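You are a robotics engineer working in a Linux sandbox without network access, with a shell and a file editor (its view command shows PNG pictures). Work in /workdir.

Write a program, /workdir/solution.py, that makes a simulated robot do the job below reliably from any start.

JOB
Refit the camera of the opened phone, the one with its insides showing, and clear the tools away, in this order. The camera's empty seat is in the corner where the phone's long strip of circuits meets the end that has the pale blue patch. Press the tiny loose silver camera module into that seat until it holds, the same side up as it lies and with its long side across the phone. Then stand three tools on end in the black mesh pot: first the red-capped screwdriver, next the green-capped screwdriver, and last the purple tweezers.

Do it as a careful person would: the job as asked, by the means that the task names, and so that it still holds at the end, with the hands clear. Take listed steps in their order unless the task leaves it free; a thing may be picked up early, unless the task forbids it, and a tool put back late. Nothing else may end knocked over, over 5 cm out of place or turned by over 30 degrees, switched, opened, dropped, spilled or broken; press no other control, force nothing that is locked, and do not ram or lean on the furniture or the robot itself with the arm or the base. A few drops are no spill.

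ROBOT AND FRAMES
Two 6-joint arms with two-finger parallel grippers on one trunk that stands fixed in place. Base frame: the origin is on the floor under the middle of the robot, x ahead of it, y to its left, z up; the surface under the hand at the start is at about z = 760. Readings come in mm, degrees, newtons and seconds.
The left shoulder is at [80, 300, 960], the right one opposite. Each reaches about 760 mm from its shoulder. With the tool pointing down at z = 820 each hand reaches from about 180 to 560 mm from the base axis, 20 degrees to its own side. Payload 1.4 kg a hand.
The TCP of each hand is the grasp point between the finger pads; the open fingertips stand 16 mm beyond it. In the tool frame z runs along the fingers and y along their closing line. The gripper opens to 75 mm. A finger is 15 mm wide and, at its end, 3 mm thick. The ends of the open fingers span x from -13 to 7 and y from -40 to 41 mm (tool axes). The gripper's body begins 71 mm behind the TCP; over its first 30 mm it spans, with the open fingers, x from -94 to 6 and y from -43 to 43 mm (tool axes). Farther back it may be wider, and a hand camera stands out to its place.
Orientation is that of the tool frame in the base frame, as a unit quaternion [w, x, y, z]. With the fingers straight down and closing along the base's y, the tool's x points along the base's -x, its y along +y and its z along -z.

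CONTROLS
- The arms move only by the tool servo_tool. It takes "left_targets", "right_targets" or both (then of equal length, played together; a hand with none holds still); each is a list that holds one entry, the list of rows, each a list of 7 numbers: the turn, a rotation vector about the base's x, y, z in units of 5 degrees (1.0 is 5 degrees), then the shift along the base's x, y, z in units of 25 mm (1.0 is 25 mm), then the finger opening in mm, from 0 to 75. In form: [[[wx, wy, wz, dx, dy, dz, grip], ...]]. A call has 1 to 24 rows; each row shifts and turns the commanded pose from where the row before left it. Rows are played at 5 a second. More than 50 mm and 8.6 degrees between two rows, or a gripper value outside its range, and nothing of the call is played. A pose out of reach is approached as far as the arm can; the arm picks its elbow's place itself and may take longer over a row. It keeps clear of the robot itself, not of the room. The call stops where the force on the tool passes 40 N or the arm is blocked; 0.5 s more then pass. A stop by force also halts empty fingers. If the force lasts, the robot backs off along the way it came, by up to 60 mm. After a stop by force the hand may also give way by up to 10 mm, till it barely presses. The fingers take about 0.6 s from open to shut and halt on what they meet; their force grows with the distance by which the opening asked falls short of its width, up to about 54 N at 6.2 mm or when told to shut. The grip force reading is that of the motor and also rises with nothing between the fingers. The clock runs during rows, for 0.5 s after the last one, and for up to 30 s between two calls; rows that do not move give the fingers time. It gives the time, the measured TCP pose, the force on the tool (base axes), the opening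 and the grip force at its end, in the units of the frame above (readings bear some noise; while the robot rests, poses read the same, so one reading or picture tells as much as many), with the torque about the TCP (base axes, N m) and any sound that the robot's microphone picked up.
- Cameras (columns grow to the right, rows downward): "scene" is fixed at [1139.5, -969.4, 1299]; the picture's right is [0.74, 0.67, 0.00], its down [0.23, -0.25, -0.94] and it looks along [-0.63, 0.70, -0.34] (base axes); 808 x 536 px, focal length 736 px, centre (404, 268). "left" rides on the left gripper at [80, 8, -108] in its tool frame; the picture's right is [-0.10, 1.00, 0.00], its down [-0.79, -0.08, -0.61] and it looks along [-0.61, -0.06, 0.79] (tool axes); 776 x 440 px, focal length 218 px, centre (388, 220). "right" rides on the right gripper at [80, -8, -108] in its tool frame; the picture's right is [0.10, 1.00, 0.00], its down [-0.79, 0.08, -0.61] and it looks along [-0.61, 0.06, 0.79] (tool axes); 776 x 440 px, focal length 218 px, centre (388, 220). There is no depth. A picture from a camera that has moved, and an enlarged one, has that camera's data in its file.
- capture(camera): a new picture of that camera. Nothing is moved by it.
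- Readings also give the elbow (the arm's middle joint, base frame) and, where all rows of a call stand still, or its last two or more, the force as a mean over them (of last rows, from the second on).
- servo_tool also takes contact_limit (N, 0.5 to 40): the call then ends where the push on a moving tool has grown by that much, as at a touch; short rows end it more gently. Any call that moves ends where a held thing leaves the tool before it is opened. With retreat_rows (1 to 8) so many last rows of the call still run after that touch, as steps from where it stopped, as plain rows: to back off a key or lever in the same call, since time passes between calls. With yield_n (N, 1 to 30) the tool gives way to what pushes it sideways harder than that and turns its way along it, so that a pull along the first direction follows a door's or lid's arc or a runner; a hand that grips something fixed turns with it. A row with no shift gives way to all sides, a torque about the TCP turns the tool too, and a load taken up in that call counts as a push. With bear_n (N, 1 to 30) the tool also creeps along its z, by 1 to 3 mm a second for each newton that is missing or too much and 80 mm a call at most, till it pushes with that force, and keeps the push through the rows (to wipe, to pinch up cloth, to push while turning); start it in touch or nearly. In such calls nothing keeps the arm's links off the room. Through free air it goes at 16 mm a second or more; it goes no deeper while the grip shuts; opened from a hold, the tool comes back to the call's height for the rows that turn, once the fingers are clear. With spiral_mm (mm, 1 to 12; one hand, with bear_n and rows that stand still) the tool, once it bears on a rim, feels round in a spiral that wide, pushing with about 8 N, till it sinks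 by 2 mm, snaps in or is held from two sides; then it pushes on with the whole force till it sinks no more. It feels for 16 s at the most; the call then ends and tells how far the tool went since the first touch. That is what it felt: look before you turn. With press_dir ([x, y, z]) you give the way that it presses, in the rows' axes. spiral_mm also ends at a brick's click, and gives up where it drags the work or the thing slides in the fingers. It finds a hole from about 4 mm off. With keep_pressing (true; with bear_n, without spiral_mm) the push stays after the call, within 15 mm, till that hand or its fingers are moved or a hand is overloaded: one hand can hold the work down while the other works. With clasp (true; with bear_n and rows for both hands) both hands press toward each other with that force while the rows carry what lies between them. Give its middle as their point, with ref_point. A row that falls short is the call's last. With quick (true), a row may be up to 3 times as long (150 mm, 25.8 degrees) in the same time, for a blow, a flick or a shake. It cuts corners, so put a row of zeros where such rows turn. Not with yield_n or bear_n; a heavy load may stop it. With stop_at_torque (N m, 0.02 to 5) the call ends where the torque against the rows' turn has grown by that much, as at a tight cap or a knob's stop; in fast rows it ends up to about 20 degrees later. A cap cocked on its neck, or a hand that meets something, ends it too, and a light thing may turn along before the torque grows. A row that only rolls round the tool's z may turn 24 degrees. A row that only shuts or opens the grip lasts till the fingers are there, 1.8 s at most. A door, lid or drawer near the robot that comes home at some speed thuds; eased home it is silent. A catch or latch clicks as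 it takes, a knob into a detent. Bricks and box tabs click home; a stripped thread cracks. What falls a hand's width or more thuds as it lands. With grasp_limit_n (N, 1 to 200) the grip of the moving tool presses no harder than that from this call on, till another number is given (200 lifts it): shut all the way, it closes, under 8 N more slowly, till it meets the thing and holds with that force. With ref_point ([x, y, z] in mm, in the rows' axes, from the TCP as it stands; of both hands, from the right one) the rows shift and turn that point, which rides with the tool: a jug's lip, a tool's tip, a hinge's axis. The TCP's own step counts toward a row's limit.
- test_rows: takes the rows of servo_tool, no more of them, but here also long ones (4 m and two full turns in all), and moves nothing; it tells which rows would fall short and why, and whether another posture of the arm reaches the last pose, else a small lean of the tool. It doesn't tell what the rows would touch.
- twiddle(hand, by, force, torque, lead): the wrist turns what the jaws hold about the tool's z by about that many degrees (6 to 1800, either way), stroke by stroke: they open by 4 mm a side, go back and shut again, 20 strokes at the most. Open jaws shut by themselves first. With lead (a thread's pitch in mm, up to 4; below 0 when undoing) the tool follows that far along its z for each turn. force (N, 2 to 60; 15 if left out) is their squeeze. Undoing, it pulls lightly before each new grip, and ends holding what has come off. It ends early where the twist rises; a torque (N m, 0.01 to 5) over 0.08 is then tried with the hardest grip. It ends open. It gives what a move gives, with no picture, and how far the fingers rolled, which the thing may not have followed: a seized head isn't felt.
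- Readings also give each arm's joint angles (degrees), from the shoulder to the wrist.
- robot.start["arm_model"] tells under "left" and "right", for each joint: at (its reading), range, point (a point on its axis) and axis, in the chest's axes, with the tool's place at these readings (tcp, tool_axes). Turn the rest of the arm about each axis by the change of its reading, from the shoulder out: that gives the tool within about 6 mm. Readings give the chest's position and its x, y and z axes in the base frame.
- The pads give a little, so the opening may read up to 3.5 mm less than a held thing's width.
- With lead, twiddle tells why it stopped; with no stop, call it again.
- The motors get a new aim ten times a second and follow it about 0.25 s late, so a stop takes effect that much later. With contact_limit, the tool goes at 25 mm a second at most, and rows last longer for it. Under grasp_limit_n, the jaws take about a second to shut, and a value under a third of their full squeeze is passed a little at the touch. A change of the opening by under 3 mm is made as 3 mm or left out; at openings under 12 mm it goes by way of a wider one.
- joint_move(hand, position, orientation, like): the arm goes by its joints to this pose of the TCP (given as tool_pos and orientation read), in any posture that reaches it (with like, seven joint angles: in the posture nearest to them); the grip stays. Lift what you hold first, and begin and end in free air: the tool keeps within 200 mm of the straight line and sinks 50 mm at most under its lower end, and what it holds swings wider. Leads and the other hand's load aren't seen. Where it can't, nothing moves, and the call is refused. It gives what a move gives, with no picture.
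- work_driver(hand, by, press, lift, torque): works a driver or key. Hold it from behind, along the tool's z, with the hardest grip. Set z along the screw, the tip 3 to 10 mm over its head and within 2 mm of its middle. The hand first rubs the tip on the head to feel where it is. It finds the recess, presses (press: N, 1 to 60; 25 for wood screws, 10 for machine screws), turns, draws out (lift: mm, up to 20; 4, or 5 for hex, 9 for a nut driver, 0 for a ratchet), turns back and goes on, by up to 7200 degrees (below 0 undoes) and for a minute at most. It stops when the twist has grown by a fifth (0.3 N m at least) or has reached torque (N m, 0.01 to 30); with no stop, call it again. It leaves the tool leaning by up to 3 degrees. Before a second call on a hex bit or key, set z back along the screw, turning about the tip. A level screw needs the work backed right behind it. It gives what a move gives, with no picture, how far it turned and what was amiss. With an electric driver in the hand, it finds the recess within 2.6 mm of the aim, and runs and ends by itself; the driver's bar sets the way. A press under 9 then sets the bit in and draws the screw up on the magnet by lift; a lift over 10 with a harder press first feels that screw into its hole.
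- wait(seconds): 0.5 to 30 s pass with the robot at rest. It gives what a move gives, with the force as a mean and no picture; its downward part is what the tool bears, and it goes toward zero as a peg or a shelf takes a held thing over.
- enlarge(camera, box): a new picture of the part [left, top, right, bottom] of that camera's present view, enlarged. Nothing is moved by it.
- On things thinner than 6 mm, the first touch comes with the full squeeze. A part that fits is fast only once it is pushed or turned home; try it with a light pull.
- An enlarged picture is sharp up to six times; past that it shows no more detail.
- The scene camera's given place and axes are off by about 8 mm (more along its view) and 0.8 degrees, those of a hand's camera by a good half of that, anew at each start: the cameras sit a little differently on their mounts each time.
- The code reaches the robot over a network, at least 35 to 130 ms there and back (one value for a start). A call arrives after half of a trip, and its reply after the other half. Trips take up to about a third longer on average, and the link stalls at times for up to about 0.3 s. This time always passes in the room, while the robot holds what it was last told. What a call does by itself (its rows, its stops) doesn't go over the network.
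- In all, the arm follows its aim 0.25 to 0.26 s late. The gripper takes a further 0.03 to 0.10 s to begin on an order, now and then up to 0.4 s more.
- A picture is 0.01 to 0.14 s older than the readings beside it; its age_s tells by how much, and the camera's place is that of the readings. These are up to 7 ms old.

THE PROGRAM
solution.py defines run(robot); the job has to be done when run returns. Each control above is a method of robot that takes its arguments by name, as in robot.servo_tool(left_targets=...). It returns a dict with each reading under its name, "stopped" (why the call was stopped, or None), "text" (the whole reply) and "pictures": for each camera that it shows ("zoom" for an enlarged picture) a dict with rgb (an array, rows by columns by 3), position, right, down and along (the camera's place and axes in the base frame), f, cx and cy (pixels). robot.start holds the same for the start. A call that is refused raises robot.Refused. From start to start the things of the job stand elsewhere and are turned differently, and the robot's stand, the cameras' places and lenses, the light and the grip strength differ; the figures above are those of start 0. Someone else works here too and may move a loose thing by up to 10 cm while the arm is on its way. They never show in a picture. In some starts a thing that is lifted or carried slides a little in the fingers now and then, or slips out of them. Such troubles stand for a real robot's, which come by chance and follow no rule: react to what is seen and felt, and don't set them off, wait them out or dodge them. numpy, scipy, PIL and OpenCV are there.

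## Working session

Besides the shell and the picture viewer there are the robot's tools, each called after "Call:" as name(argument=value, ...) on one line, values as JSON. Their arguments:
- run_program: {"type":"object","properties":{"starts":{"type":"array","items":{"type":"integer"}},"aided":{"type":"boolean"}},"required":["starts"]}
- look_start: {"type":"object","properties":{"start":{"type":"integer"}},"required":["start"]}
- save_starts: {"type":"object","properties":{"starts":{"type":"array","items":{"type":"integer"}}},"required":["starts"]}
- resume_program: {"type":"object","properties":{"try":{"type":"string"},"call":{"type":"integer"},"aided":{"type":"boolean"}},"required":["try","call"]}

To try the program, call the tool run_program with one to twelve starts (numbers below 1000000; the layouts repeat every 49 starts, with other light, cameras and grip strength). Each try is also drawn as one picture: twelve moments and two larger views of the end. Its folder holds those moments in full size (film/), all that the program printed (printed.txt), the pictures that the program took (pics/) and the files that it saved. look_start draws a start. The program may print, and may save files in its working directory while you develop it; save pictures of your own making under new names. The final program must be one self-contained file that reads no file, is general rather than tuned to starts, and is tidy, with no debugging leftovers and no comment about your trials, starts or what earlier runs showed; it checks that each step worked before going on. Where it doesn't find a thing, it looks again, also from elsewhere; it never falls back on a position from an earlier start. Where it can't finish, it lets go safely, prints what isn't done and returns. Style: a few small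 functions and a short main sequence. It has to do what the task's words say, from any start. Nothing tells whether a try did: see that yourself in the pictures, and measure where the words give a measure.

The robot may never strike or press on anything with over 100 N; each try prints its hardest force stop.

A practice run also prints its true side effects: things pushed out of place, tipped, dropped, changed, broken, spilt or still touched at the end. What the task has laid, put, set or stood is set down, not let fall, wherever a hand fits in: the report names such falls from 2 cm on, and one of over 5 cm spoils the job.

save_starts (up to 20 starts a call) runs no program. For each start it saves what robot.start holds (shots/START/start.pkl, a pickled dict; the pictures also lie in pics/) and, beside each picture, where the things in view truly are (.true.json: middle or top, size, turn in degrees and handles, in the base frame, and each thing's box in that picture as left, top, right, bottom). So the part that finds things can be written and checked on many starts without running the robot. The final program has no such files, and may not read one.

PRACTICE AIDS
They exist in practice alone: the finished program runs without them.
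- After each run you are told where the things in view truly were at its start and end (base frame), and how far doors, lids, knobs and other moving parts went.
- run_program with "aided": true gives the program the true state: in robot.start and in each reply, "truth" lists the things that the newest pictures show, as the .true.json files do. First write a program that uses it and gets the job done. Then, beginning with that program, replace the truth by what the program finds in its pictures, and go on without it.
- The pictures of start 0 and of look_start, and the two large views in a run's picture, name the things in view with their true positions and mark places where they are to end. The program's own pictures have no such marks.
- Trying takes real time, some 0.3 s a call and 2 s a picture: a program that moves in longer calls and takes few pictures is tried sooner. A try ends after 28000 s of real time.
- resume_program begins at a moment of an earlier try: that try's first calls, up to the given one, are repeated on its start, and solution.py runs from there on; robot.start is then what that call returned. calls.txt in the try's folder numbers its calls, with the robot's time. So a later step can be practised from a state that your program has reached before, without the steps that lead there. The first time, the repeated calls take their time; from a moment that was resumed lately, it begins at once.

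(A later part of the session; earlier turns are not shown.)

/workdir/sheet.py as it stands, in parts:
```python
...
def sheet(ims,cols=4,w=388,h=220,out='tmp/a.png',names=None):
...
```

```bash
cd /workdir; cat src/a_geometry.py src/b_arm.py src/c_calibrate.py
```

```text
"""Refit the phone's camera module, then stand three tools in the mesh pot (right arm only).

Poses are 4 x 4 matrices in the base frame (mm); angles are in degrees.
"""
from collections import namedtuple
from functools import cache
from itertools import product

import cv2
import numpy as np
from scipy.optimize import least_squares, minimize
from scipy.spatial import ConvexHull
from scipy.spatial.transform import Rotation

TABLE = 760.0
UP = np.array([0.0, 0.0, 1.0])

# The arm: base of the first joint, link lengths, wrist centre to TCP, joint ranges.
ARM_BASE = np.array([60.0, -300.0, 960.0])
SHOULDER, UPPER_ARM, FOREARM, WRIST, ELBOW_ZERO = 20.0, 264.0, 252.3, 74.0, 13.75
WRIST_TO_TCP = np.array([44.0, 0.0, 166.4])
JOINT_RANGE = np.array([[-148, -88, 20, -88, 2, -118], [173, 118, 175, 88, 178, 118]])


class Failed(Exception):
    """A step did not work."""


class Stopped(Failed):
    """The robot ended a move early."""


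# ---------------------------------------------------------------- geometry

def turn(axes, angles):
    return Rotation.from_euler(axes, angles, degrees=True).as_matrix()


def pose(position, rotation=np.eye(3)):
    matrix = np.eye(4)
    matrix[:3, :3], matrix[:3, 3] = rotation, position
    return matrix


def apply(matrix, points):
    return np.asarray(points, float) @ matrix[:3, :3].T + matrix[:3, 3]


def shifted(matrix, by):
    return pose(by) @ matrix


def pointing(yaw=0.0, pitch=0.0, lean=0.0):
    """Fingers down, then pitched forward (away from the camera), leant sideways and turned by yaw."""
    return turn("ZXY", [yaw, lean, 180 - pitch])


def joints_of(tool):
    """Joint angles for a pose of the TCP; nan where the arm is too short."""
    x, _, z = tool[:3, :3].T
    wrist = apply(tool, -WRIST_TO_TCP) - ARM_BASE
    swing = np.arctan2(wrist[1], wrist[0])
    out, side = np.array([np.cos(swing), np.sin(swing), 0]), np.array([-np.sin(swing), np.cos(swing), 0])
    pitch = np.arctan2(z @ out, -z[2])
    reach = wrist @ out - SHOULDER - WRIST * np.sin(pitch)
    height = wrist[2] + WRIST * np.cos(pitch)
    cos_bend = (reach ** 2 + height ** 2 - UPPER_ARM ** 2 - FOREARM ** 2) / (2 * UPPER_ARM * FOREARM)
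    bend = np.arccos(cos_bend) if abs(cos_bend) <= 1 else np.nan
    lift = np.pi / 2 - np.arctan2(height, reach) - np.arctan2(FOREARM * np.sin(bend), UPPER_ARM + FOREARM * np.cos(bend))
    elbow = bend + np.radians(ELBOW_ZERO)
    back = -out * np.cos(pitch) - UP * np.sin(pitch)
    roll = np.arctan2(np.cross(back, x) @ z, back @ x)
    return np.degrees([swing, lift, elbow, np.pi - lift - elbow - pitch, np.arccos(z @ side), roll])


def pose_of(joints):
    swing, lift, elbow, flex, side, roll = joints
    pitch = 180 - lift - elbow - flex
    wrist = (turn("y", lift) @ UP * UPPER_ARM + turn("y", lift + elbow - ELBOW_ZERO) @ UP * FOREARM
             - turn("y", -pitch) @ UP * WRIST + [SHOULDER, 0, 0])
    rotation = turn("ZY", [swing, 180 - pitch]) @ turn("XZ", [side - 90, roll])
    return pose(ARM_BASE + turn("z", swing) @ wrist + rotation @ WRIST_TO_TCP, rotation)


def reachable(tool, margin=2.0):
    joints = joints_of(tool)
    return bool(np.all(joints > JOINT_RANGE[0] + margin) and np.all(joints < JOINT_RANGE[1] - margin))


def way(start, goal, step=25.0):
    """Poses up to the goal: the TCP on a straight line, the wrist turning by the way its joints allow."""
    first, last, shift = joints_of(start), joints_of(goal), goal[:3, 3] - start[:3, 3]
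    count = int(max(np.linalg.norm(shift) / step, np.abs(last - first).sum() / 7)) + 1
    shares = np.arange(1, count + 1) / count
    by_joints = [pose_of(first + share * (last - first)) for share in shares]
    straight = [pose(start[:3, 3] + share * shift, on_way[:3, :3]) for share, on_way in zip(shares, by_joints)]
    return straight if all(reachable(on_way, 0.5) for on_way in straight) else by_joints


# ---------------------------------------------------------------- the arm and its camera

CAMERA_MOUNT = pose([79.8, -7.7, -107.8], turn("ZYX", [84.4, 0.0, -37.7]))
JOINT_PLAY = np.array([0.16, 0.03, 0.01, 0.01, 0.05, 0.035])
# Spread of the errors that calibrate() finds: five joint zeros, camera shift, camera turn, wrist sag.
ERROR_SPREAD = np.array([1.0, 1.0, 2.0, 2.0, 2.5, 3.5, 3.5, 3.5, 0.4, 0.4, 0.4, 0.1])


@cache
def hand_parts(opening):
    """Corners of the hand's convex parts in the tool frame: fingers, finger roots, body, motor, camera."""
    def prism(outline, side):
        return [(x, side * (opening / 2 + y), z) for x, z, thick in outline for y in (0, thick)]

    def box(xs, ys, zs):
        return [(x, y, z) for x in xs for y in ys for z in zs]

    blade = [(6, 16, 3), (-8, 16, 3), (-13, 4, 6), (-52, -40, 18), (-52, -66, 26), (8, -66, 26), (7, 0, 8)]
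    root = [(-52, -40, 18), (-92, -52, 26), (-92, -66, 26), (-52, -66, 26)]
    camera = [turn("y", angle) @ [21, y, 0] + [80, -8, -112] for angle in range(0, 360, 45) for y in (-16, 16)]
    return [np.array(part, float) for part in (
        prism(blade, 1), prism(blade, -1), prism(root, 1), prism(root, -1), box((-94, 6), (-45, 45), (-90, -66)),
        box((-90, -12), (-32, 32), (-200, -90)), camera)]


class View:
    """A picture of the hand's camera, with the joint angles at which it was taken."""

    def __init__(self, arm, picture):
        self.arm, self.rgb, self.joints, self.opening = arm, picture["rgb"], arm.joints + arm.play, arm.opening
        self.lens = np.array([[picture["f"], 0, picture["cx"] - 0.5], [0, picture["f"], picture["cy"] - 0.5], [0, 0, 1]])

    def camera(self):
        return self.arm.tool_at(self.joints) @ self.arm.mount()

    def pixels(self, points):
        seen = apply(np.linalg.inv(self.camera()), points) @ self.lens.T
        return seen[..., :2] / np.maximum(seen[..., 2:], 1e-3)

    def clear_of_hand(self, margin):
        mask = np.full(self.rgb.shape[:2], 255, np.uint8)
        for part in hand_parts(self.opening)[:-1]:
            corners = self.pixels(apply(self.arm.tool_at(self.joints), np.maximum(part, -140)))
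            cv2.fillConvexPoly(mask, cv2.convexHull(corners.clip(-1e4, 1e4).astype(np.int32)), 0)
        return cv2.erode(mask, np.ones((3, 3)), iterations=max(1, round(margin * self.lens[0, 0] / 130)))

    def sample(self, grid, margin=2.0):
        """The colours seen at a grid of points; nan where the hand hides them or they are out of view."""
        where = self.pixels(grid).astype(np.float32)
        colours = cv2.remap(self.rgb, where, None, cv2.INTER_LINEAR).astype(np.float32)
        colours[cv2.remap(self.clear_of_hand(margin), where, None, cv2.INTER_NEAREST) == 0] = np.nan
        return colours


class Arm:
    """The right arm, moved and read in true poses rather than in the motors' readings."""

    def __init__(self, robot):
        self.robot, self.errors, self.stand = robot, np.zeros(len(ERROR_SPREAD)), np.eye(4)
        self.joints, self.play, self.grip, self.heard = None, np.zeros(6), 75.0, ""
        self.picture = robot.start["pictures"].get("right")
        self.note(robot.start)

    def note(self, reply):
        w, x, y, z = reply["right_orientation"]
        self.reading = pose(reply["right_tool_pos"], Rotation.from_quat([x, y, z, w]).as_matrix())
        joints = joints_of(self.reading)
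        if self.joints is not None:
            self.play = np.clip(self.play - (joints - self.joints), -JOINT_PLAY, JOINT_PLAY)
        self.joints, self.opening = joints, reply["right_gripper_width"]
        self.clock, self.reply = reply["clock"], reply  #D
        self.heard += " ".join(line for line in reply["text"].splitlines() if line.startswith("heard"))

    def joint_errors(self, joints):
        """What the joints' zeros and the arm's weight add to the angles that the motors read."""
        _, lift, elbow, flex, side, _ = np.radians(joints)
        pitch = np.pi - lift - elbow - flex
        hand = np.sin(pitch) * (1.0 + 0.55 * np.sin(side))
        forearm = hand + 5.8 * np.sin(lift + elbow - np.radians(ELBOW_ZERO))
        sag = np.array([0, 0.04 * (forearm + 9.2 * np.sin(lift)), 0.02 * forearm,
                        0.33 * hand + 0.1 * np.tanh(30 * hand), 0.6 * np.cos(pitch) * np.cos(side), 0])
        return np.r_[0, self.errors[:5]] + sag * (1 + self.errors[11])

    def tool_at(self, joints):
        return self.stand @ pose_of(joints + self.joint_errors(joints))

    def tool(self):
        return self.tool_at(self.joints + self.play)

    def mount(self):
        return CAMERA_MOUNT @ pose(self.errors[5:8], turn("xyz", self.errors[8:11]))

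    def reading_for(self, tool):
        joints = joints_of(np.linalg.inv(self.stand) @ tool)
        return pose_of(joints - self.joint_errors(joints)) if np.isfinite(joints).all() else tool

    def reaches(self, tool, margin=3.0):
        return reachable(self.reading_for(tool), margin)

    def holding(self):
        return self.grip == 0 and self.opening > 1.5

    def play_rows(self, steps, **options):
        """Play steps of (turn in degrees, shift in mm)."""
        rows = [[*(step[:3] / 5), *(step[3:] / 25), self.grip] for step in np.array(steps, float)]
        for first in range(0, len(rows), 24):
            reply = self.robot.servo_tool(right_targets=[np.array(rows[first:first + 24]).tolist()], **options)
            self.note(reply)
            if reply["stopped"]:
                raise Stopped(reply["stopped"])

    def follow(self, readings, **options):
        self.play_rows([np.r_[Rotation.from_matrix(b[:3, :3] @ a[:3, :3].T).as_rotvec(degrees=True), b[:3, 3] - a[:3, 3]]
                        for a, b in zip([self.reading] + readings, readings)], **options)

    def move(self, tool, step=25.0, **options):
        goal = self.reading_for(tool)
        if not reachable(goal, 0.5):
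            raise Failed("a pose is out of reach")
        self.follow(way(self.reading, goal, step), **options)

    def settle(self, tool, within, tries=12, **options):
        """Come to rest at a pose despite the joints' friction; the last bit is left to the three big joints."""
        for attempt in range(tries):
            now = self.tool()
            miss = tool[:3, 3] - now[:3, 3]
            askew = Rotation.from_matrix(tool[:3, :3] @ now[:3, :3].T).magnitude() > np.radians(1.5 + within / 4)
            log("   settle", within, attempt, miss, askew) if within < 2 else 0  #D
            if not askew and np.linalg.norm(miss * [1, 1, 0.5]) < within:
                return
            if askew or np.linalg.norm(miss) > 6:
                self.move(tool, 25.0 if within > 5 else 12.0, **options)
            else:
                rates = [(pose_of(self.joints + 0.1 * unit) - self.reading)[:3, 3] / 0.1 for unit in np.eye(6)[:3]]
                self.follow([pose_of(self.joints + np.r_[np.linalg.solve(np.transpose(rates), miss), 0, 0, 0])])

    def bear(self, force, rows=6, **options):
        """Creep down until the fingertips push with this force."""
        self.play_rows(np.zeros((rows, 6)), bear_n=force, press_dir=[0, 0, -1], **options)
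        log("   bear", force, "tip", apply(self.tool(), [0, 0, 16]), "w", self.opening, self.reply["right_wrist_force"], odd(self.reply))  #D

        if opening != self.grip:
            self.grip = float(opening)
            self.play_rows(np.zeros((3, 6)))

    def look(self, at=None, zoom=1.0):
        """A picture from the hand's camera, enlarged about the point `at` if that is given."""
        if at is None:
            self.picture = self.robot.capture(camera="right")["pictures"]["right"]
            return View(self, self.picture)
        whole = View(self, self.picture)
        size = np.array(whole.rgb.shape[1::-1])
        corner = np.clip(whole.pixels(at) - size / zoom / 2, 0, size - size / zoom - 0.01)
        reply = self.robot.enlarge(camera="right", box=[*corner.tolist(), *(corner + size / zoom).tolist()])
        return View(self, reply["pictures"]["zoom"])


def level_grid(centre, half, step, yaw=0.0):
    """Points of a level rectangle about centre; rows run along its x, columns along its y."""
    xs, ys = (step * np.arange(-round(h / step), round(h / step) + 1) for h in np.broadcast_to(half, 2))
    return apply(pose(centre, turn("z", yaw)), np.stack(np.meshgrid(xs, ys, [0.0], indexing="ij"), -1)[:, :, 0])


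def bench_grid(height, step=1.0):
    return level_grid([480, -250, TABLE + height], [280, 300], step)


# ---------------------------------------------------------------- calibration

# x, y, z, yaw, pitch, lean: views of the whole bench from well above the pot, with every joint turned both ways.
SURVEY = [(340, -330, 900, 0, -10, -15), (330, -170, 900, 0, 0, 15), (390, -120, 900, 80, 0, 0),
          (470, -150, 930, 20, 15, -20), (570, -150, 950, 15, 30, 0), (540, -230, 930, -60, 10, 20),
          (420, -230, 900, -80, 0, 0), (420, -260, 900, 0, 35, 0), (570, -330, 950, -10, 25, 15),
          (480, -390, 910, -60, 10, 0), (490, -300, 900, 70, 10, -10), (450, -250, 890, 0, 0, 0)]


def features(view):
    """SIFT features of the view seen from above: places on the bench, descriptors and rays in the camera."""
    grid = bench_grid(4.0)
    image = view.sample(grid, margin=12).mean(2)
    usable = cv2.erode(np.isfinite(image).astype(np.uint8), np.ones((9, 9)))
    sift = cv2.SIFT_create(1200, contrastThreshold=0.02, enable_precise_upscale=True)
    keys, descriptors = sift.detectAndCompute(np.nan_to_num(image).astype(np.uint8), usable)
    places = grid[0, 0] + np.array([(key.pt[1], key.pt[0], 0) for key in keys]).reshape(-1, 3)
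    return places[:, :2], descriptors, apply(np.linalg.inv(view.camera()), places)


def matched_rays(views):
    """Pairs of views that show the same spot, and the two rays to it."""
    found, pairs, rays = [features(view) for view in views], [], []
    for i, j in zip(*np.triu_indices(len(views), 1)):
        if min(len(found[i][0]), len(found[j][0])) < 15:
            continue
        nearest = cv2.BFMatcher().knnMatch(found[i][1], found[j][1], k=2)
        good = np.array([(a.queryIdx, a.trainIdx) for a, b in nearest if a.distance < 0.75 * b.distance])
        if len(good) < 12:
            continue
        good = good[cv2.findHomography(found[i][0][good[:, 0]], found[j][0][good[:, 1]], cv2.RANSAC, 2.5)[1][:, 0] > 0]
        if len(good) >= 12:
            pairs += [(i, j)] * len(good)
            rays += [(found[i][2][a], found[j][2][b]) for a, b in good]
    if len(pairs) < 200:
        raise Failed("the camera shows too little of the bench")
    return np.array(pairs), np.array(rays) / np.linalg.norm(rays, axis=2, keepdims=True)


def cross_rays(views, pairs, rays):
    """Where the paired rays come closest, and by how many pixels they miss each other."""
    cameras = np.array([view.camera() for view in views])[pairs]
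    a, b = np.einsum("nkij,nkj->kni", cameras[..., :3, :3], rays)
    base, normal = cameras[:, 1, :3, 3] - cameras[:, 0, :3, 3], np.cross(a, b)
    along = (np.cross(base, b) * normal).sum(1) / (normal ** 2).sum(1)
    miss = (normal * base).sum(1) / np.linalg.norm(np.c_[np.cross(a, base), np.cross(b, base)], axis=1)
    return cameras[:, 0, :3, 3] + a * along[:, None], miss * views[0].lens[0, 0]


def levelling(spots):
    """The small tilt and lift of the arm's stand that put the spots, mostly on flat things, onto the bench."""
    def stand(x):
        return pose(ARM_BASE + x[2] * UP, turn("xy", x[:2])) @ pose(-ARM_BASE)

    x = np.zeros(3)
    for loss in ("soft_l1", "cauchy"):
        x = least_squares(lambda x: apply(stand(x), spots)[:, 2] - TABLE - 2.7, x, loss=loss, f_scale=2.0).x
    return stand(x)


def calibrate(arm, views):
    """Find the errors of the joints and the camera's mount that make all views agree."""
    pairs, rays = matched_rays(views)

    def residuals(errors):
        arm.errors = errors
        return np.r_[cross_rays(views, pairs, rays)[1], errors / ERROR_SPREAD]

    for tolerance in (4.0, 0.3):
        arm.errors = least_squares(residuals, arm.errors.copy(), loss="cauchy", f_scale=tolerance).x
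    spots, miss = cross_rays(views, pairs, rays)
    arm.stand = levelling(spots[np.abs(miss) < 0.5]) @ arm.stand


def survey(arm):
    arm.set_grip(0)
    views = []
    for x, y, z, *angles in SURVEY:
        arm.move(pose([x, y, z], pointing(*angles)))
        views.append(arm.look())
    return views
```

```bash
cd /workdir; cat src/d_find.py src/e_bench.py
```

```text
# ---------------------------------------------------------------- finding things

MAT, STEEL, BOARD, FLOOR = (75, 85, 105), (185, 187, 190), (52, 52, 50), (140, 146, 152)


class Thing:
    """A thing as seen from above: the height of its face, the box that is compared, and its painted patches.

    A patch is (x from, x to, y from, y to, corner radius, colour); a tool's working end points along its +x.
    """

    def __init__(self, name, height, half, patches, yaws=360, weights=(1, 1, 1), least=0.6):
        self.name, self.height, self.half, self.patches = name, height, half, patches
        self.yaws, self.weights, self.least = yaws, np.float32(weights), least

    def drawn(self, step):
        spots = level_grid([0, 0, 0], self.half, step)[..., :2]
        image = np.zeros(spots.shape[:2] + (3,)) + MAT
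        for x0, x1, y0, y1, radius, colour in self.patches:
            beyond = np.abs(spots - [(x0 + x1) / 2, (y0 + y1) / 2]) - [(x1 - x0) / 2 - radius, (y1 - y0) / 2 - radius]
            distance = np.linalg.norm(np.maximum(beyond, 0), axis=2) + np.minimum(beyond.max(2), 0) - radius
            image += np.clip(0.5 - distance / (1.5 * step), 0, 1)[..., None] * (colour - image)
        return shades(image) * self.weights

    def seen(self, views, grid):
        return cv2.GaussianBlur(shades(mosaic(views, grid)), (3, 3), 0.7) * self.weights


def screwdriver(name, cap):
    return Thing(name, 7, (70, 13), [(37, 63, -1.2, 1.2, 0, (130, 130, 130)), (-54, 37, -4.7, 4.7, 0, STEEL), (-62, -53, -9.5, 9.5, 3, cap)], weights=(1, 3.5, 1))


PHONE = Thing("phone", 3, (82, 42), [
    (-77.5, 77.5, -37, 37, 9, STEEL), (-75.5, 75.5, -35, 35, 7, FLOOR), (-60.5, 48, 13.5, 34, 0, BOARD),
    (48.5, 74.5, -33, 34, 3, BOARD), (-75.5, -53.5, -32, 6, 1, BOARD), (-73.6, -61.3, 10.2, 27.8, 0, BOARD),
    (-25.5, -2, 15, 33, 0, STEEL), (2.5, 14.5, 26, 33, 0, FLOOR), (-38.5, -18.5, -14, 7, 4, (155, 170, 195)),
    (-71.5, -62.5, -13, -1, 0, STEEL), (-60.5, -57, -29, -10, 0, FLOOR), (53.5, 67.5, 13, 25, 0, (165, 140, 105)),
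    (50.5, 58.5, -7, 4, 0, FLOOR), (67.5, 74.5, -4, 6, 0, FLOOR)])
SEAT_IN_PHONE = pose([-67.5, 19, 0], turn("z", 90))
SEAT = Thing("seat", 1, (10.4, 7.2), [(-20, 20, -20, 20, 0, FLOOR), (-8.8, 8.8, -6.15, 6.15, 0, BOARD)], 180)
MODULE = Thing("camera module", 3, (12, 9), [
    (-8, 8, -5, 5, 0.8, (140, 138, 135)), (-6.7, -1.3, -2.7, 2.7, 2.7, (30, 30, 32)), (1.3, 6.7, -2.7, 2.7, 2.7, (30, 30, 32))], 180)
LENSES = Thing("camera module", 3, (7.6, 4.4), MODULE.patches, 180)
POT = Thing("pot", 6, (50, 50), [(-40, 40, -40, 40, 40, (45, 44, 41)), (-36, 36, -36, 36, 36, (60, 59, 55))], 1, (0.4, 1, 2))
RED = screwdriver("red-capped screwdriver", (165, 45, 55))
GREEN = screwdriver("green-capped screwdriver", (100, 155, 65))
TWEEZERS = Thing("purple tweezers", 5, (70, 13), [
    (8, 40, -6, 6, 0, (35, 37, 45)), (40, 58, -3, 3, 0, (45, 48, 58)), (-63, -40, -4.5, 4.5, 4.5, (185, 105, 215)),
    (-50, 8, -7.2, 7.2, 5, (185, 105, 215))])


def shades(image):
    """Brightness and two hues, on a scale where the light's strength and colour only add a constant."""
    return (np.log(image + 12.0) @ np.array([[1 / 3, 1, 0.5], [1 / 3, -1, 0.5], [1 / 3, 0, -1]])).astype(np.float32)


def mosaic(views, grid):
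    samples = np.ma.masked_invalid([view.sample(grid) for view in views])
    return np.ma.median(samples, axis=0).filled(np.nan)


def likeness(image, template):
    seen = np.isfinite(image[..., 0])
    if seen.mean() < 0.3:
        return 0.0
    a, b = image[seen] - image[seen].mean(0), template[seen] - template[seen].mean(0)
    return float((a * b).sum() / np.sqrt((a * a).sum() * (b * b).sum() + 1e-9))


def search(views, thing, centre, reach):
    """The pose within reach of centre, at any yaw, at which the views look most like the thing."""
    step = min(2.0, min(thing.half) / 9)
    grid = level_grid([*centre[:2], TABLE + thing.height], reach + max(thing.half), step)
    image, template = thing.seen(views, grid), thing.drawn(step)
    image = np.where(np.isfinite(image), image, np.nanmedian(image, axis=(0, 1)))
    middle, best = (len(image) - 1) / 2, (-1.0, None)
    for yaw in np.arange(0, thing.yaws, 120 * step / max(thing.half)):
        turned = cv2.warpAffine(image, cv2.getRotationMatrix2D((middle, middle), -yaw, 1), image.shape[:2], borderMode=cv2.BORDER_REPLICATE)
        _, score, _, corner = cv2.minMaxLoc(cv2.matchTemplate(turned, template, cv2.TM_CCOEFF_NORMED))
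        if score > best[0]:
            offset = step * (np.array(corner[::-1]) + (np.array(template.shape[:2]) - 1) / 2 - middle)
            best = score, pose(grid.mean((0, 1)), turn("z", yaw)) @ pose([*offset, 0])
    return best[1]


def refine(views, thing, guess):
    """The pose near guess that fits the views best, and how well it does (1 at most)."""
    step = max(thing.half) / 80
    template, flat = thing.drawn(step), level_grid([0, 0, 0], thing.half, step)

    def moved(x):
        return guess @ pose([x[0], x[1], 0], turn("z", np.degrees(x[2] / max(thing.half))))

    best = minimize(lambda x: -likeness(thing.seen(views, apply(moved(x), flat)), template), np.zeros(3), method="Nelder-Mead",
                    options=dict(initial_simplex=2 * step * np.r_[np.zeros((1, 3)), np.eye(3)], xatol=step / 10, fatol=1e-3))
    return moved(best.x), -best.fun


def locate(views, thing, centre, reach):
    return refine(views, thing, search(views, thing, centre, reach))


def yaw_of(matrix):
    return np.degrees(np.arctan2(matrix[1, 0], matrix[0, 0]))


# ---------------------------------------------------------------- the bench and the room on it

POT_FLOOR, POT_RIM, OVER_ALL, WALL = 767.0, 858.0, 912.0, 35.0
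POT_WALL = np.array([[*turn("z", angle)[:2, 0] * 39, z] for angle in range(0, 360, 8) for z in np.linspace(POT_FLOOR, POT_RIM, 12)])
MIDDLE, BENCH_REACH = np.array([480.0, -250.0, TABLE]), 250.0
OVERVIEW = [(350, -370, 935, -10, 0), (350, -160, 935, 20, 0), (430, -260, 935, 0, 10),
            (530, -370, 945, -10, 25), (530, -170, 945, 15, 25)]


@cache
def hand_faces(opening):
    return [ConvexHull(part).equations for part in hand_parts(opening)]


def gap(tool, opening, points):
    """The least distance between the hand and the points."""
    near = apply(np.linalg.inv(tool), points)
    return min((near @ faces[:, :3].T + faces[:, 3]).max(1).min() for faces in hand_faces(opening))


class Bench:
    """What the latest pictures tell of the bench, and ways of the hand over it."""

    def __init__(self, arm):
        self.arm, self.views, self.pot, self.clutter, self.standing = arm, [], None, None, {}
        self.level, self.load, self.taken_at, self.chance = POT_RIM + 15, np.zeros((0, 3)), None, np.random.default_rng(0)

    def look_over(self):
        """Take new pictures of the whole bench, each time from slightly different places."""
        self.views = []
        for x, y, z, yaw, pitch in OVERVIEW:
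            dx, dy, spin = self.chance.uniform(-20, 20, 3)
            self.travel(self.raised(pose([x + dx, y + dy, z], pointing(yaw + spin, pitch))))
            self.views.append(self.arm.look())
        seen = shades(mosaic(self.views, bench_grid(2.0, 2.0)))
        seen -= np.nanmedian(seen[40:-40, 50:-50], axis=(0, 1))
        edges = cv2.morphologyEx(np.nan_to_num(seen[..., 0]), cv2.MORPH_GRADIENT, np.ones((3, 3))) > 0.3
        bare = (np.linalg.norm(seen[..., 1:], axis=2) < 0.11) & (seen[..., 0] < 0.55) & ~edges
        self.clutter = cv2.medianBlur(np.uint8(~bare), 5)
        dump(self.views, "over")  #D

    def find(self, thing):
        for _ in range(3):
            place, score = locate(self.views, thing, MIDDLE, BENCH_REACH)
            log("find", thing.name, fmt(place), score)  #D
            if score > thing.least:
                return place
            self.look_over()
        raise Failed(f"the {thing.name} is not to be seen")

    def cluttered(self, points):
        """The share of the points (last axis but one) that are not over bare mat."""
        cells = np.round((points[..., :2] - bench_grid(2.0, 2.0)[0, 0, :2]) / 2).astype(int)
        cells = cells.clip(0, np.array(self.clutter.shape) - 1)
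        return self.clutter[cells[..., 0], cells[..., 1]].mean(-1)

    def room(self, tool, opening):
        """How far the hand stays from the pot, the wall and the low things on the bench; negative out of reach."""
        if not self.arm.reaches(tool, 8.0):
            return -99.0
        bulk = apply(tool, np.vstack(hand_parts(opening)[2:]))
        to_pot = 99.0 if self.pot is None else gap(tool, opening, POT_WALL + [*self.pot[:2, 3], 0])
        return min(to_pot, bulk[:, 2].min() - TABLE - 16, WALL - bulk[:, 1].max())

    def raised(self, tool, level=None):
        """The pose lifted until the hand and its load are over that level, and drawn in as far as the arm needs."""
        lowest = apply(tool, np.vstack([*hand_parts(0), self.load]))[:, 2].min()
        tool = shifted(tool, UP * max(0.0, (level or self.level) - lowest))
        inward = (ARM_BASE - tool[:3, 3]) * [1, 1, 0] / np.linalg.norm((ARM_BASE - tool[:3, 3])[:2])
        return next((drawn for drawn in (shifted(tool, inward * by) for by in range(0, 120, 5)) if self.arm.reaches(drawn)), tool)

    def travel(self, goal, low=False):
        """Up, across and down; with low, no higher than the pot makes it needful."""
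        start, opening = self.arm.tool(), round(self.arm.opening)
        for level in [TABLE + 14, TABLE + 35, TABLE + 70] * low + [self.level]:
            up, over = self.raised(start, level), self.raised(goal, level)
            for corner in (over, pose(over[:3, 3], up[:3, :3]), pose(up[:3, 3], over[:3, :3])):
                if level == self.level or (self.arm.reaches(corner) and all(
                        self.room(on_way, opening) > 5 for on_way in way(up, corner) + way(corner, over))):
                    log("travel", level, fmt(goal))  #D
                    for stop in (up, corner, over, goal):
                        self.arm.settle(stop, 8.0, 3)
                    return

    def look_at_pot(self):
        """Look into the pot from three sides: where it is, and which tools stick out of it."""
        views, bearing = [], np.degrees(np.arctan2(*(self.pot[:2, 3] - ARM_BASE[:2])[::-1]))
        for yaw in bearing + np.array([50, 20, -10]):
            self.travel(self.raised(pose([*self.pot[:2, 3], 940], pointing(yaw, 30)) @ pose([-15, 0, 0])))
            views.append(self.arm.look())
        dump(views, "pot")  #D
        self.pot, score = locate(views, POT, self.pot[:3, 3], 110)
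        log("pot", fmt(self.pot), score)  #D
        if score < POT.least:
            self.look_over()
            self.pot = self.find(POT)

    def check_pot(self):
        """Make sure that the pot, as far as the camera shows it, has not been moved."""
        view = self.arm.look()
        place, score = refine([view], POT, self.pot)
        log("check pot", place[:2, 3] - self.pot[:2, 3], score)  #D
        dump([view], "check")  #D
        if score and (score < 0.45 or np.linalg.norm(place[:2, 3] - self.pot[:2, 3]) > 8):
            raise Failed("the pot has been moved")


# ---------------------------------------------------------------- planning

Grip = namedtuple("Grip", "tool pitch width opening")


def grips_of(thing):
    """The ways to take a thing from above: poses of the tool in the thing's frame, fingertips on the bench."""
    if thing is MODULE:
        holds = [(0, spin, 16 if spin % 180 else 10) for spin in (0, 90, 180, 270)]
    else:
        holds = [(along, spin, 15 if thing is TWEEZERS else 9.5) for along in (-30, -5, 22) for spin in (0, 180)]
    return [Grip(pose([along, 0, -thing.height], pointing(spin, pitch)) @ pose([-min(6, pitch), 0, -16]), pitch, width, round(width + 12))
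            for (along, spin, width), pitch in product(holds, (0, 10, 20, 30, 36, 42))]


def hand_cost(bench, tool, grip):
    """How awkward it is to have the hand there; infinite where it can't be."""
    room = bench.room(tool, grip.opening)
    return max(0.0, 20 - room) + max(0.0, tool[1, 3] - 100 * tool[1, 0] + 20) / 10 if room > 6 else np.inf


def grip_cost(bench, place, grip):
    tool = place @ grip.tool
    fingers = [(x, side * (grip.opening / 2 + y), 16) for x in range(-12, 8, 3) for y in (0, 3, 6) for side in (-1, 1)]
    return hand_cost(bench, tool, grip) + grip.pitch / 4 + 40 * bench.cluttered(apply(tool, fingers))


def cheapest(bench, choices):
    """The choice of (cost, ...) that costs least, with a little chance in it so that a second try differs."""
    possible = [choice for choice in choices if np.isfinite(choice[0])]
    return min(possible, key=lambda choice: choice[0] + bench.chance.uniform(0, 2), default=None)


def plan_relay(bench, thing, place, onward):
    """A grip, and a bare place to lay the thing, from which one of the onward grips can take it."""
    first = [(cost, grip) for grip in grips_of(thing) if np.isfinite(cost := grip_cost(bench, place, grip))]
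    outline = level_grid([0, 0, 0], (thing.half[0] + 6, 18), 5.0).reshape(-1, 3)
    spots = [pose([x, y, place[2, 3]], turn("z", yaw) @ place[:3, :3])
             for x, y, yaw in product(range(280, 621, 15), range(-420, -79, 15), range(0, 360, 20))]
    spots.sort(key=lambda spot: np.linalg.norm(spot[:3] - place[:3], axis=0) @ [20, 0, 0, 1])
    choices = []
    for spot in spots:
        if bench.cluttered(apply(spot, outline)) == 0:
            later = min(grip_cost(bench, spot, grip) for grip in onward) + np.linalg.norm(spot[:3, 3] - place[:3, 3]) / 20
            if np.isfinite(later):
                ways = [(cost + hand_cost(bench, spot @ grip.tool, grip) + later, grip, spot) for cost, grip in first]
                choices += [choice for choice in [cheapest(bench, ways)] if choice]
        if len(choices) == 60:
            break
    if not choices:
        raise Failed(f"the hand has no room to take the {thing.name}")
    return cheapest(bench, choices)[1:]


def plan(bench, thing, place, grips, goals):
    """A grip and one of the goals (cost, pose); or, if no grip serves both ends, a grip and a place to lay the thing first."""
    ends = [cheapest(bench, [(cost + hand_cost(bench, goal @ grip.tool, grip), grip, goal) for cost, goal in goals]) for grip in grips]
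    ends = [end for end in ends if end]
    if not ends:
        raise Failed(f"the hand can't bring the {thing.name} to its place")
    direct = cheapest(bench, [(cost + grip_cost(bench, place, grip), grip, goal) for cost, grip, goal in ends])
    log("plan", thing.name, "ends", [(round(c), g.pitch) for c, g, _ in ends], direct and (direct[0], direct[1][1:], fmt(direct[2])))  #D
    if direct:
        return *direct[1:], True
    return *plan_relay(bench, thing, place, [grip for _, grip, _ in sorted(ends, key=lambda end: end[0])[:4]]), False
```

```bash
cd /workdir; cat src/f_job.py src/dev.py build.sh
```

```text
# ---------------------------------------------------------------- taking and laying

def pick(bench, thing, place, grip):
    """Take the thing; returns its pose in the tool frame."""
    arm, small = bench.arm, thing is MODULE
    arm.set_grip(0)
    bench.travel(bench.raised(place @ grip.tool @ pose([0, 0, -20])))
    view = arm.look(place[:3, 3], 8 if small else 2.5)
    dump([view], "gate")  #D
    place, score = refine([view], LENSES if small else thing, place)
    log("gate", thing.name, fmt(place), score)  #D
    if score < 0.45:
        raise Failed(f"the {thing.name} is no longer there")
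    bench.check_pot()
    arm.set_grip(grip.opening)
    tool = place @ grip.tool
    arm.settle(tool @ pose([0, 0, -22]), 3.0, 3)
    arm.settle(shifted(tool, 7 * UP), 1.2, 5)
    arm.bear(3)
    log("touch", arm.tool()[:3, 3] - tool[:3, 3])  #D
    if arm.tool()[2, 3] - tool[2, 3] > 12:
        raise Failed(f"a finger landed on something beside the {thing.name}")
    arm.grip = 0
    arm.bear(3, 8, grasp_limit_n=20 if small else 40)
    dump([arm.look(place[:3, 3], 6 if small else 2)], "held")  #D
    bench.taken_at = arm.tool()
    if not arm.holding() or arm.opening > grip.width + 3:
        arm.set_grip(grip.opening)
        raise Failed(f"the fingers missed the {thing.name}")
    held = np.linalg.inv(shifted(tool, UP * (arm.tool()[2, 3] - tool[2, 3]))) @ place
    bench.load = apply(held, [[-thing.half[0], 0, 0], [thing.half[0], 0, 0]])
    return held


def let_go(bench, by, back):
    """Open the fingers a little and draw them back along their length."""
    arm = bench.arm
    arm.set_grip(arm.opening + by)
    bench.load = np.zeros((0, 3))
    arm.settle(arm.tool() @ pose([0, 0, -back]), 4.0, 4)


def lay(bench, tool):
    """Set what the hand holds down on the bench."""
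    bench.travel(shifted(tool, 14 * UP), low=True)
    bench.arm.settle(shifted(tool, 5 * UP), 2.0, 4)
    bench.arm.bear(2)
    let_go(bench, 10, 25)


def bring(bench, thing, place, grips, goals):
    """Take the thing for one of the goals: returns its pose in the hand and that goal.

    Where the hand must take it anew to get there, it is laid down for that and nothing is returned.
    """
    grip, goal, direct = plan(bench, thing, place, grips, goals)
    log("grip", grip[1:], fmt(goal), direct)  #D
    held = pick(bench, thing, place, grip)
    if direct:
        return held, goal
    lay(bench, goal @ np.linalg.inv(held))


def recover(bench):
    """After a mishap: put back what the hand still holds, and rise."""
    if bench.arm.holding():
        lay(bench, bench.taken_at)
    bench.load = np.zeros((0, 3))
    bench.travel(bench.raised(bench.arm.tool()))


# ---------------------------------------------------------------- the camera module

def drop_in_seat(bench, held, goal):
    """Line the module up with the seat, both seen in one picture, and let it go just over the phone's rim."""
    arm = bench.arm
    bench.travel(shifted(goal, 24 * UP) @ np.linalg.inv(held), low=True)
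    seat = shifted(goal, UP * (TABLE + SEAT.height - goal[2, 3]))
    view = arm.look(seat[:3, 3], 5)
    dump([view], "seat")  #D
    (seat, seat_score), (module, module_score) = refine([view], SEAT, seat), refine([view], LENSES, arm.tool() @ held)
    log("seat", fmt(seat), seat_score, "held", fmt(np.linalg.inv(arm.tool()) @ module), fmt(held), module_score)  #D
    if min(seat_score, module_score) < 0.5:
        raise Failed("the seat or the module is not where it should be")
    tool = shifted(seat, UP * (goal[2, 3] - seat[2, 3])) @ np.linalg.inv(module) @ arm.tool()
    arm.settle(shifted(tool, 6 * UP), 1.5, 4)
    arm.settle(tool, 0.5, 16)
    dump([arm.look(seat[:3, 3], 6)], "drop")  #D
    let_go(bench, 6, 36)
    view = arm.look(seat[:3, 3], 5)
    dump([view], "dropped")  #D
    module, score = locate([view], LENSES, seat[:3, 3], 20)
    module, score = refine([view], LENSES, shifted(module, 2 * UP))
    log("dropped", fmt(np.linalg.inv(seat) @ module), score)  #D
    return module


def press(bench, module):
    """Press the module home with the shut fingertips, whose narrow side must face the phone's end wall."""
    arm = bench.arm
    choice = cheapest(bench, [(hand_cost(bench, module @ grip.tool, grip._replace(opening=0)) + grip.pitch, grip)
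                              for grip in grips_of(MODULE) if grip.width == 10])
    if not choice:
        raise Failed("the hand has no room to press the module")
    tool = shifted(module @ choice[1].tool, MODULE.height * UP)
    arm.set_grip(0)
    bench.travel(shifted(tool, 20 * UP), low=True)
    arm.settle(shifted(tool, 8 * UP), 1.0, 6)
    for force in (3, 10, 18, 30):
        arm.bear(force, 10)
        if "snap" in arm.heard and force > 10:
            break
    arm.bear(1, 12)
    arm.settle(shifted(tool, 40 * UP), 4.0, 5)
    dump([arm.look(module[:3, 3], 6)], "pressed")  #D
    return "snap" in arm.heard


def refit_camera(bench):
    bench.look_over()
    bench.pot, seat, module = bench.find(POT), bench.find(PHONE) @ SEAT_IN_PHONE, bench.find(MODULE)
    goals = [(0, shifted(seat, 9 * UP) @ pose([0, 0, 0], turn("z", spin))) for spin in (0, 180)]
    taken = bring(bench, MODULE, module, [grip for grip in grips_of(MODULE) if grip.pitch <= 10], goals)
    return bool(taken) and press(bench, drop_in_seat(bench, *taken))


# ---------------------------------------------------------------- the tools

def places_in_pot(bench, lean):
    """Poses of a tool that stands just over the pot's floor, tip down, leaning away from the hand."""
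    bearing = np.degrees(np.arctan2(*(bench.pot[:2, 3] - ARM_BASE[:2])[::-1]))
    return [(abs(side - lean) / 5 + (height + inward) / 3,
             pose([*bench.pot[:2, 3], POT_FLOOR + height], turn("z", bearing + side + 180))
             @ pose([inward, 0, 0], turn("y", 90 - tilt)) @ pose([-63, 0, 0]))
            for side, tilt, height, inward in product(range(-40, 41, 20), (16, 20, 26), (8, 14), (8, 15))]


def stand_in_pot(bench, thing):
    arm = bench.arm
    bench.look_over()
    bench.pot, place = bench.find(POT), bench.find(thing)
    lean = {RED: 40, GREEN: -40, TWEEZERS: 0}[thing]
    taken = bring(bench, thing, place, [g for g in grips_of(thing) if g.pitch <= 20], places_in_pot(bench, lean))
    if not taken:
        return False
    tool = taken[1] @ np.linalg.inv(taken[0])
    bench.travel(bench.raised(pose([*bench.pot[:2, 3], 900], pointing(yaw_of(taken[1]) + 180, 30)) @ pose([25, 0, 0])))
    bench.check_pot()
    bench.travel(bench.raised(tool))
    arm.settle(bench.raised(tool), 3.0, 3)
    dump([arm.look()], "above")  #D
    arm.settle(shifted(tool, 25 * UP), 3.0, 3, contact_limit=10)
    arm.settle(tool, 2.0, 4, contact_limit=10)
    log("inserted", arm.tool()[:3, 3] - tool[:3, 3], arm.opening)  #D
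    dump([arm.look()], "inserted")  #D
    bench.level = OVER_ALL
    let_go(bench, 14, 35)
    dump([arm.look()], "released")  #D
    bench.look_at_pot()
    return True


def keep_trying(bench, step, *things):
    for _ in range(5):
        try:
            if step(bench, *things):
                return True
        except Failed as trouble:
            print(trouble)
            log("TROUBLE", trouble)  #D
            recover(bench)
    return False


def run(robot):
    arm = Arm(robot)
    start_log(arm)  #D
    views = survey(arm)
    calibrate(arm, views)
    dump(views, "survey")  #D
    bench = Bench(arm)
    keep_trying(bench, refit_camera)
    for thing in (RED, GREEN, TWEEZERS):
        keep_trying(bench, stand_in_pot, thing)
    bench.travel(bench.raised(pose([380, -300, 950], pointing())))
# ---- dev helpers
import pickle,sys,time
np.set_printoptions(precision=2,suppress=True,linewidth=200)
def dump_views(name,views,**k):
    pickle.dump(dict(views=[dict(rgb=v.rgb,joints=v.joints,opening=v.opening,lens=v.lens) for v in views],errors=views[0].arm.errors,stand=views[0].arm.stand,**k),open(name,'wb'))
def load_views(name):
    D=pickle.load(open(name,'rb')); arm=Arm.__new__(Arm); arm.errors=D['errors']; arm.stand=D.get('stand',np.eye(4)); V=[]
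    for d in D['views']:
        v=View.__new__(View); v.__dict__.update(d); v.arm=arm; V.append(v)
    return arm,V,D
def resumed(robot,name):
    a0,V,D=load_views(name); arm=Arm(robot); arm.errors,arm.stand=a0.errors,a0.stand; arm.grip=0.; arm.look()
    for v in V: v.arm=arm
    return arm,V
def fmt(T): 
    R=T[:3,:3]; return '%s yaw %.1f'%(T[:3,3],yaw_of(T))
KNOWN=('clock','left_','right_tool_pos','right_orientation','right_wrist_force','right_mean force','right_torque','right_gripper','right_joint angles','right_elbow','right joints allow','chest ','truth')
def odd(reply): return [l[:200] for l in reply['text'].split('\n') if not l.startswith(KNOWN)]
LOG=[None,0,None]
def log(*a):
    if LOG[0]:
        print('%.0f'%LOG[2].clock,*[round(x,2) if isinstance(x,float) else x for x in a],file=LOG[0],flush=True)
def dump(views,tag):
    if LOG[0]: LOG[1]+=1; dump_views('v%03d_%s.pkl'%(LOG[1],tag),views); log('dump',LOG[1],tag)
def start_log(arm): LOG[0]=open('log.txt','w'); LOG[2]=arm
#!/bin/bash
# dev build: library parts + dev helpers + stdin
cd /workdir; cat src/[a-y]_*.py src/dev.py > lib.py; cat lib.py - > solution.py
```

View /workdir/runs/016_start13/film.png

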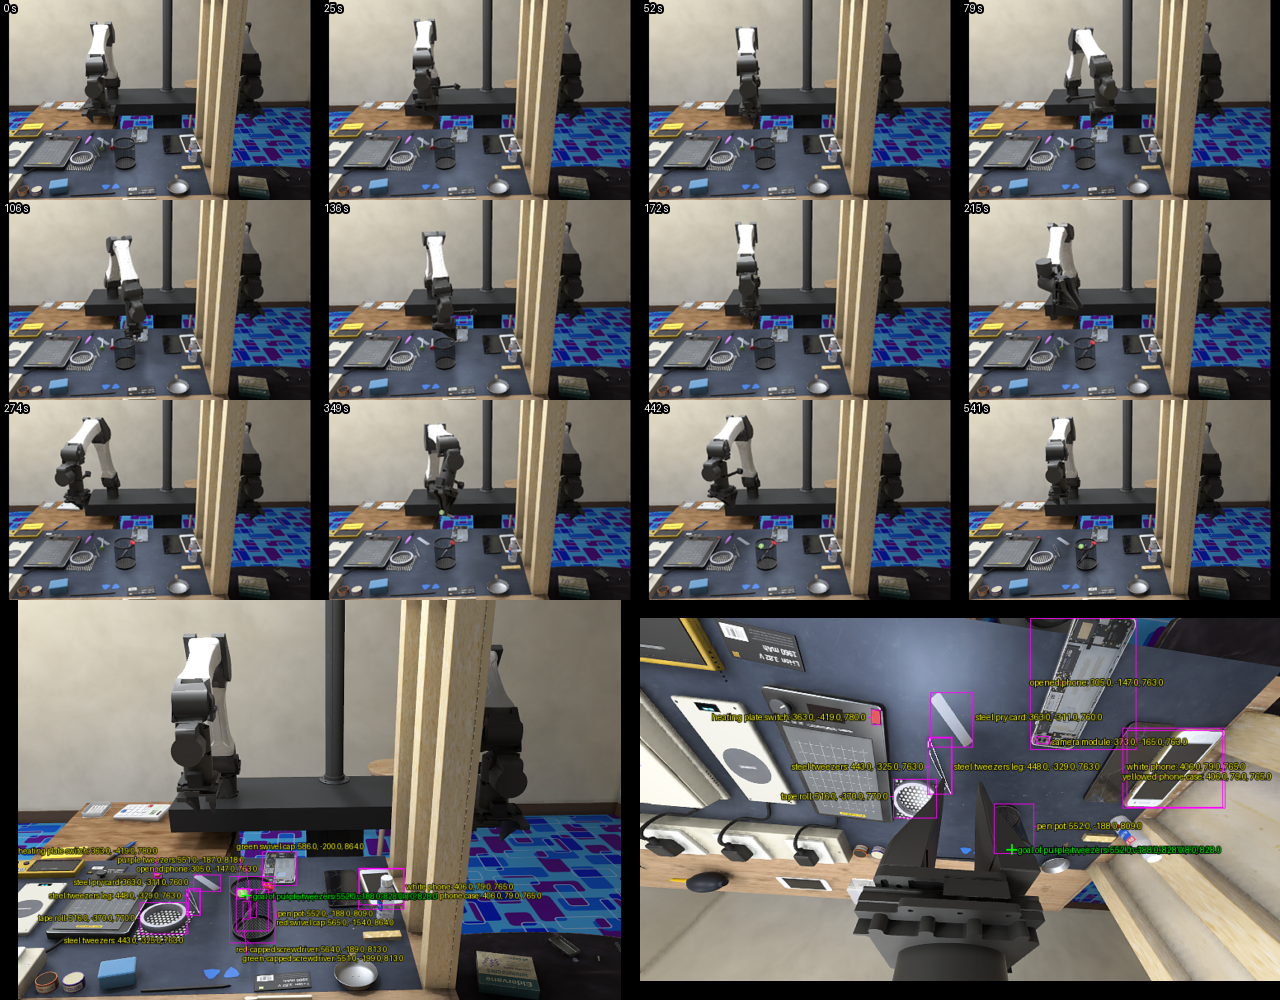

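```bash
cd /workdir; cat runs/016_start13/printed.txt | head -60; cat sheet.py; nproc; free -g
```

```text
the green-capped screwdriver is not to be seen
the fingers missed the purple tweezers
import cv2,sys,numpy as np,os
def sheet(ims,cols=4,w=388,h=220,out='tmp/a.png',names=None):
    o=[]
    for i,m in enumerate(ims):
        k=min(w/m.shape[1],h/m.shape[0]); r=cv2.resize(m,None,fx=k,fy=k,interpolation=cv2.INTER_AREA if k<1 else cv2.INTER_CUBIC)
        c=np.zeros((h,w,3),np.uint8); c[:min(h,r.shape[0]),:min(w,r.shape[1])]=r[:h,:w]
        if names: cv2.putText(c,str(names[i]),(3,14),0,.45,(0,255,255))
        o.append(c)
    while len(o)%cols: o.append(o[0]*0)
    cv2.imwrite(out,np.vstack([np.hstack(o[i:i+cols]) for i in range(0,len(o),cols)]))
if __name__=='__main__':
    cols,w=int(sys.argv[1]),int(sys.argv[2]); fs=sys.argv[3:]
    sheet([cv2.imread(f) for f in fs],cols,w,w*440//776,names=[os.path.basename(f)[:-4] for f in fs])
2
               total        used        free      shared  buff/cache   available
Mem:               3           0           3           0           0           3
Swap:              0           0           0
```

```bash
cd /workdir; cat > show.py <<'E'
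import sys,glob,pickle,os,cv2
from sheet import sheet
# python show.py RUN COLS W n1 n2:k ...   (dump numbers, optional :index)
run=glob.glob('runs/%s*'%sys.argv[1])[0]; cols,w=int(sys.argv[2]),int(sys.argv[3]); ims=[];names=[]
for a in sys.argv[4:]:
    n,_,k=a.partition(':')
    fs=glob.glob('%s/v%03d_*.pkl'%(run,int(n))) if n.isdigit() else sorted(glob.glob('%s/v*_%s.pkl'%(run,n)))
    for f in fs:
        V=pickle.load(open(f,'rb'))['views']
        for i,v in enumerate(V):
            if k=='' or int(k)==i: ims.append(v['rgb'][...,::-1].copy()); names.append(os.path.basename(f)[:-4])
sheet(ims,cols,w,w*440//776,names=names)
E
python show.py 016 3 520 33 34 35 37 38 39 41 42 43 44
```

```text
(no output)
```

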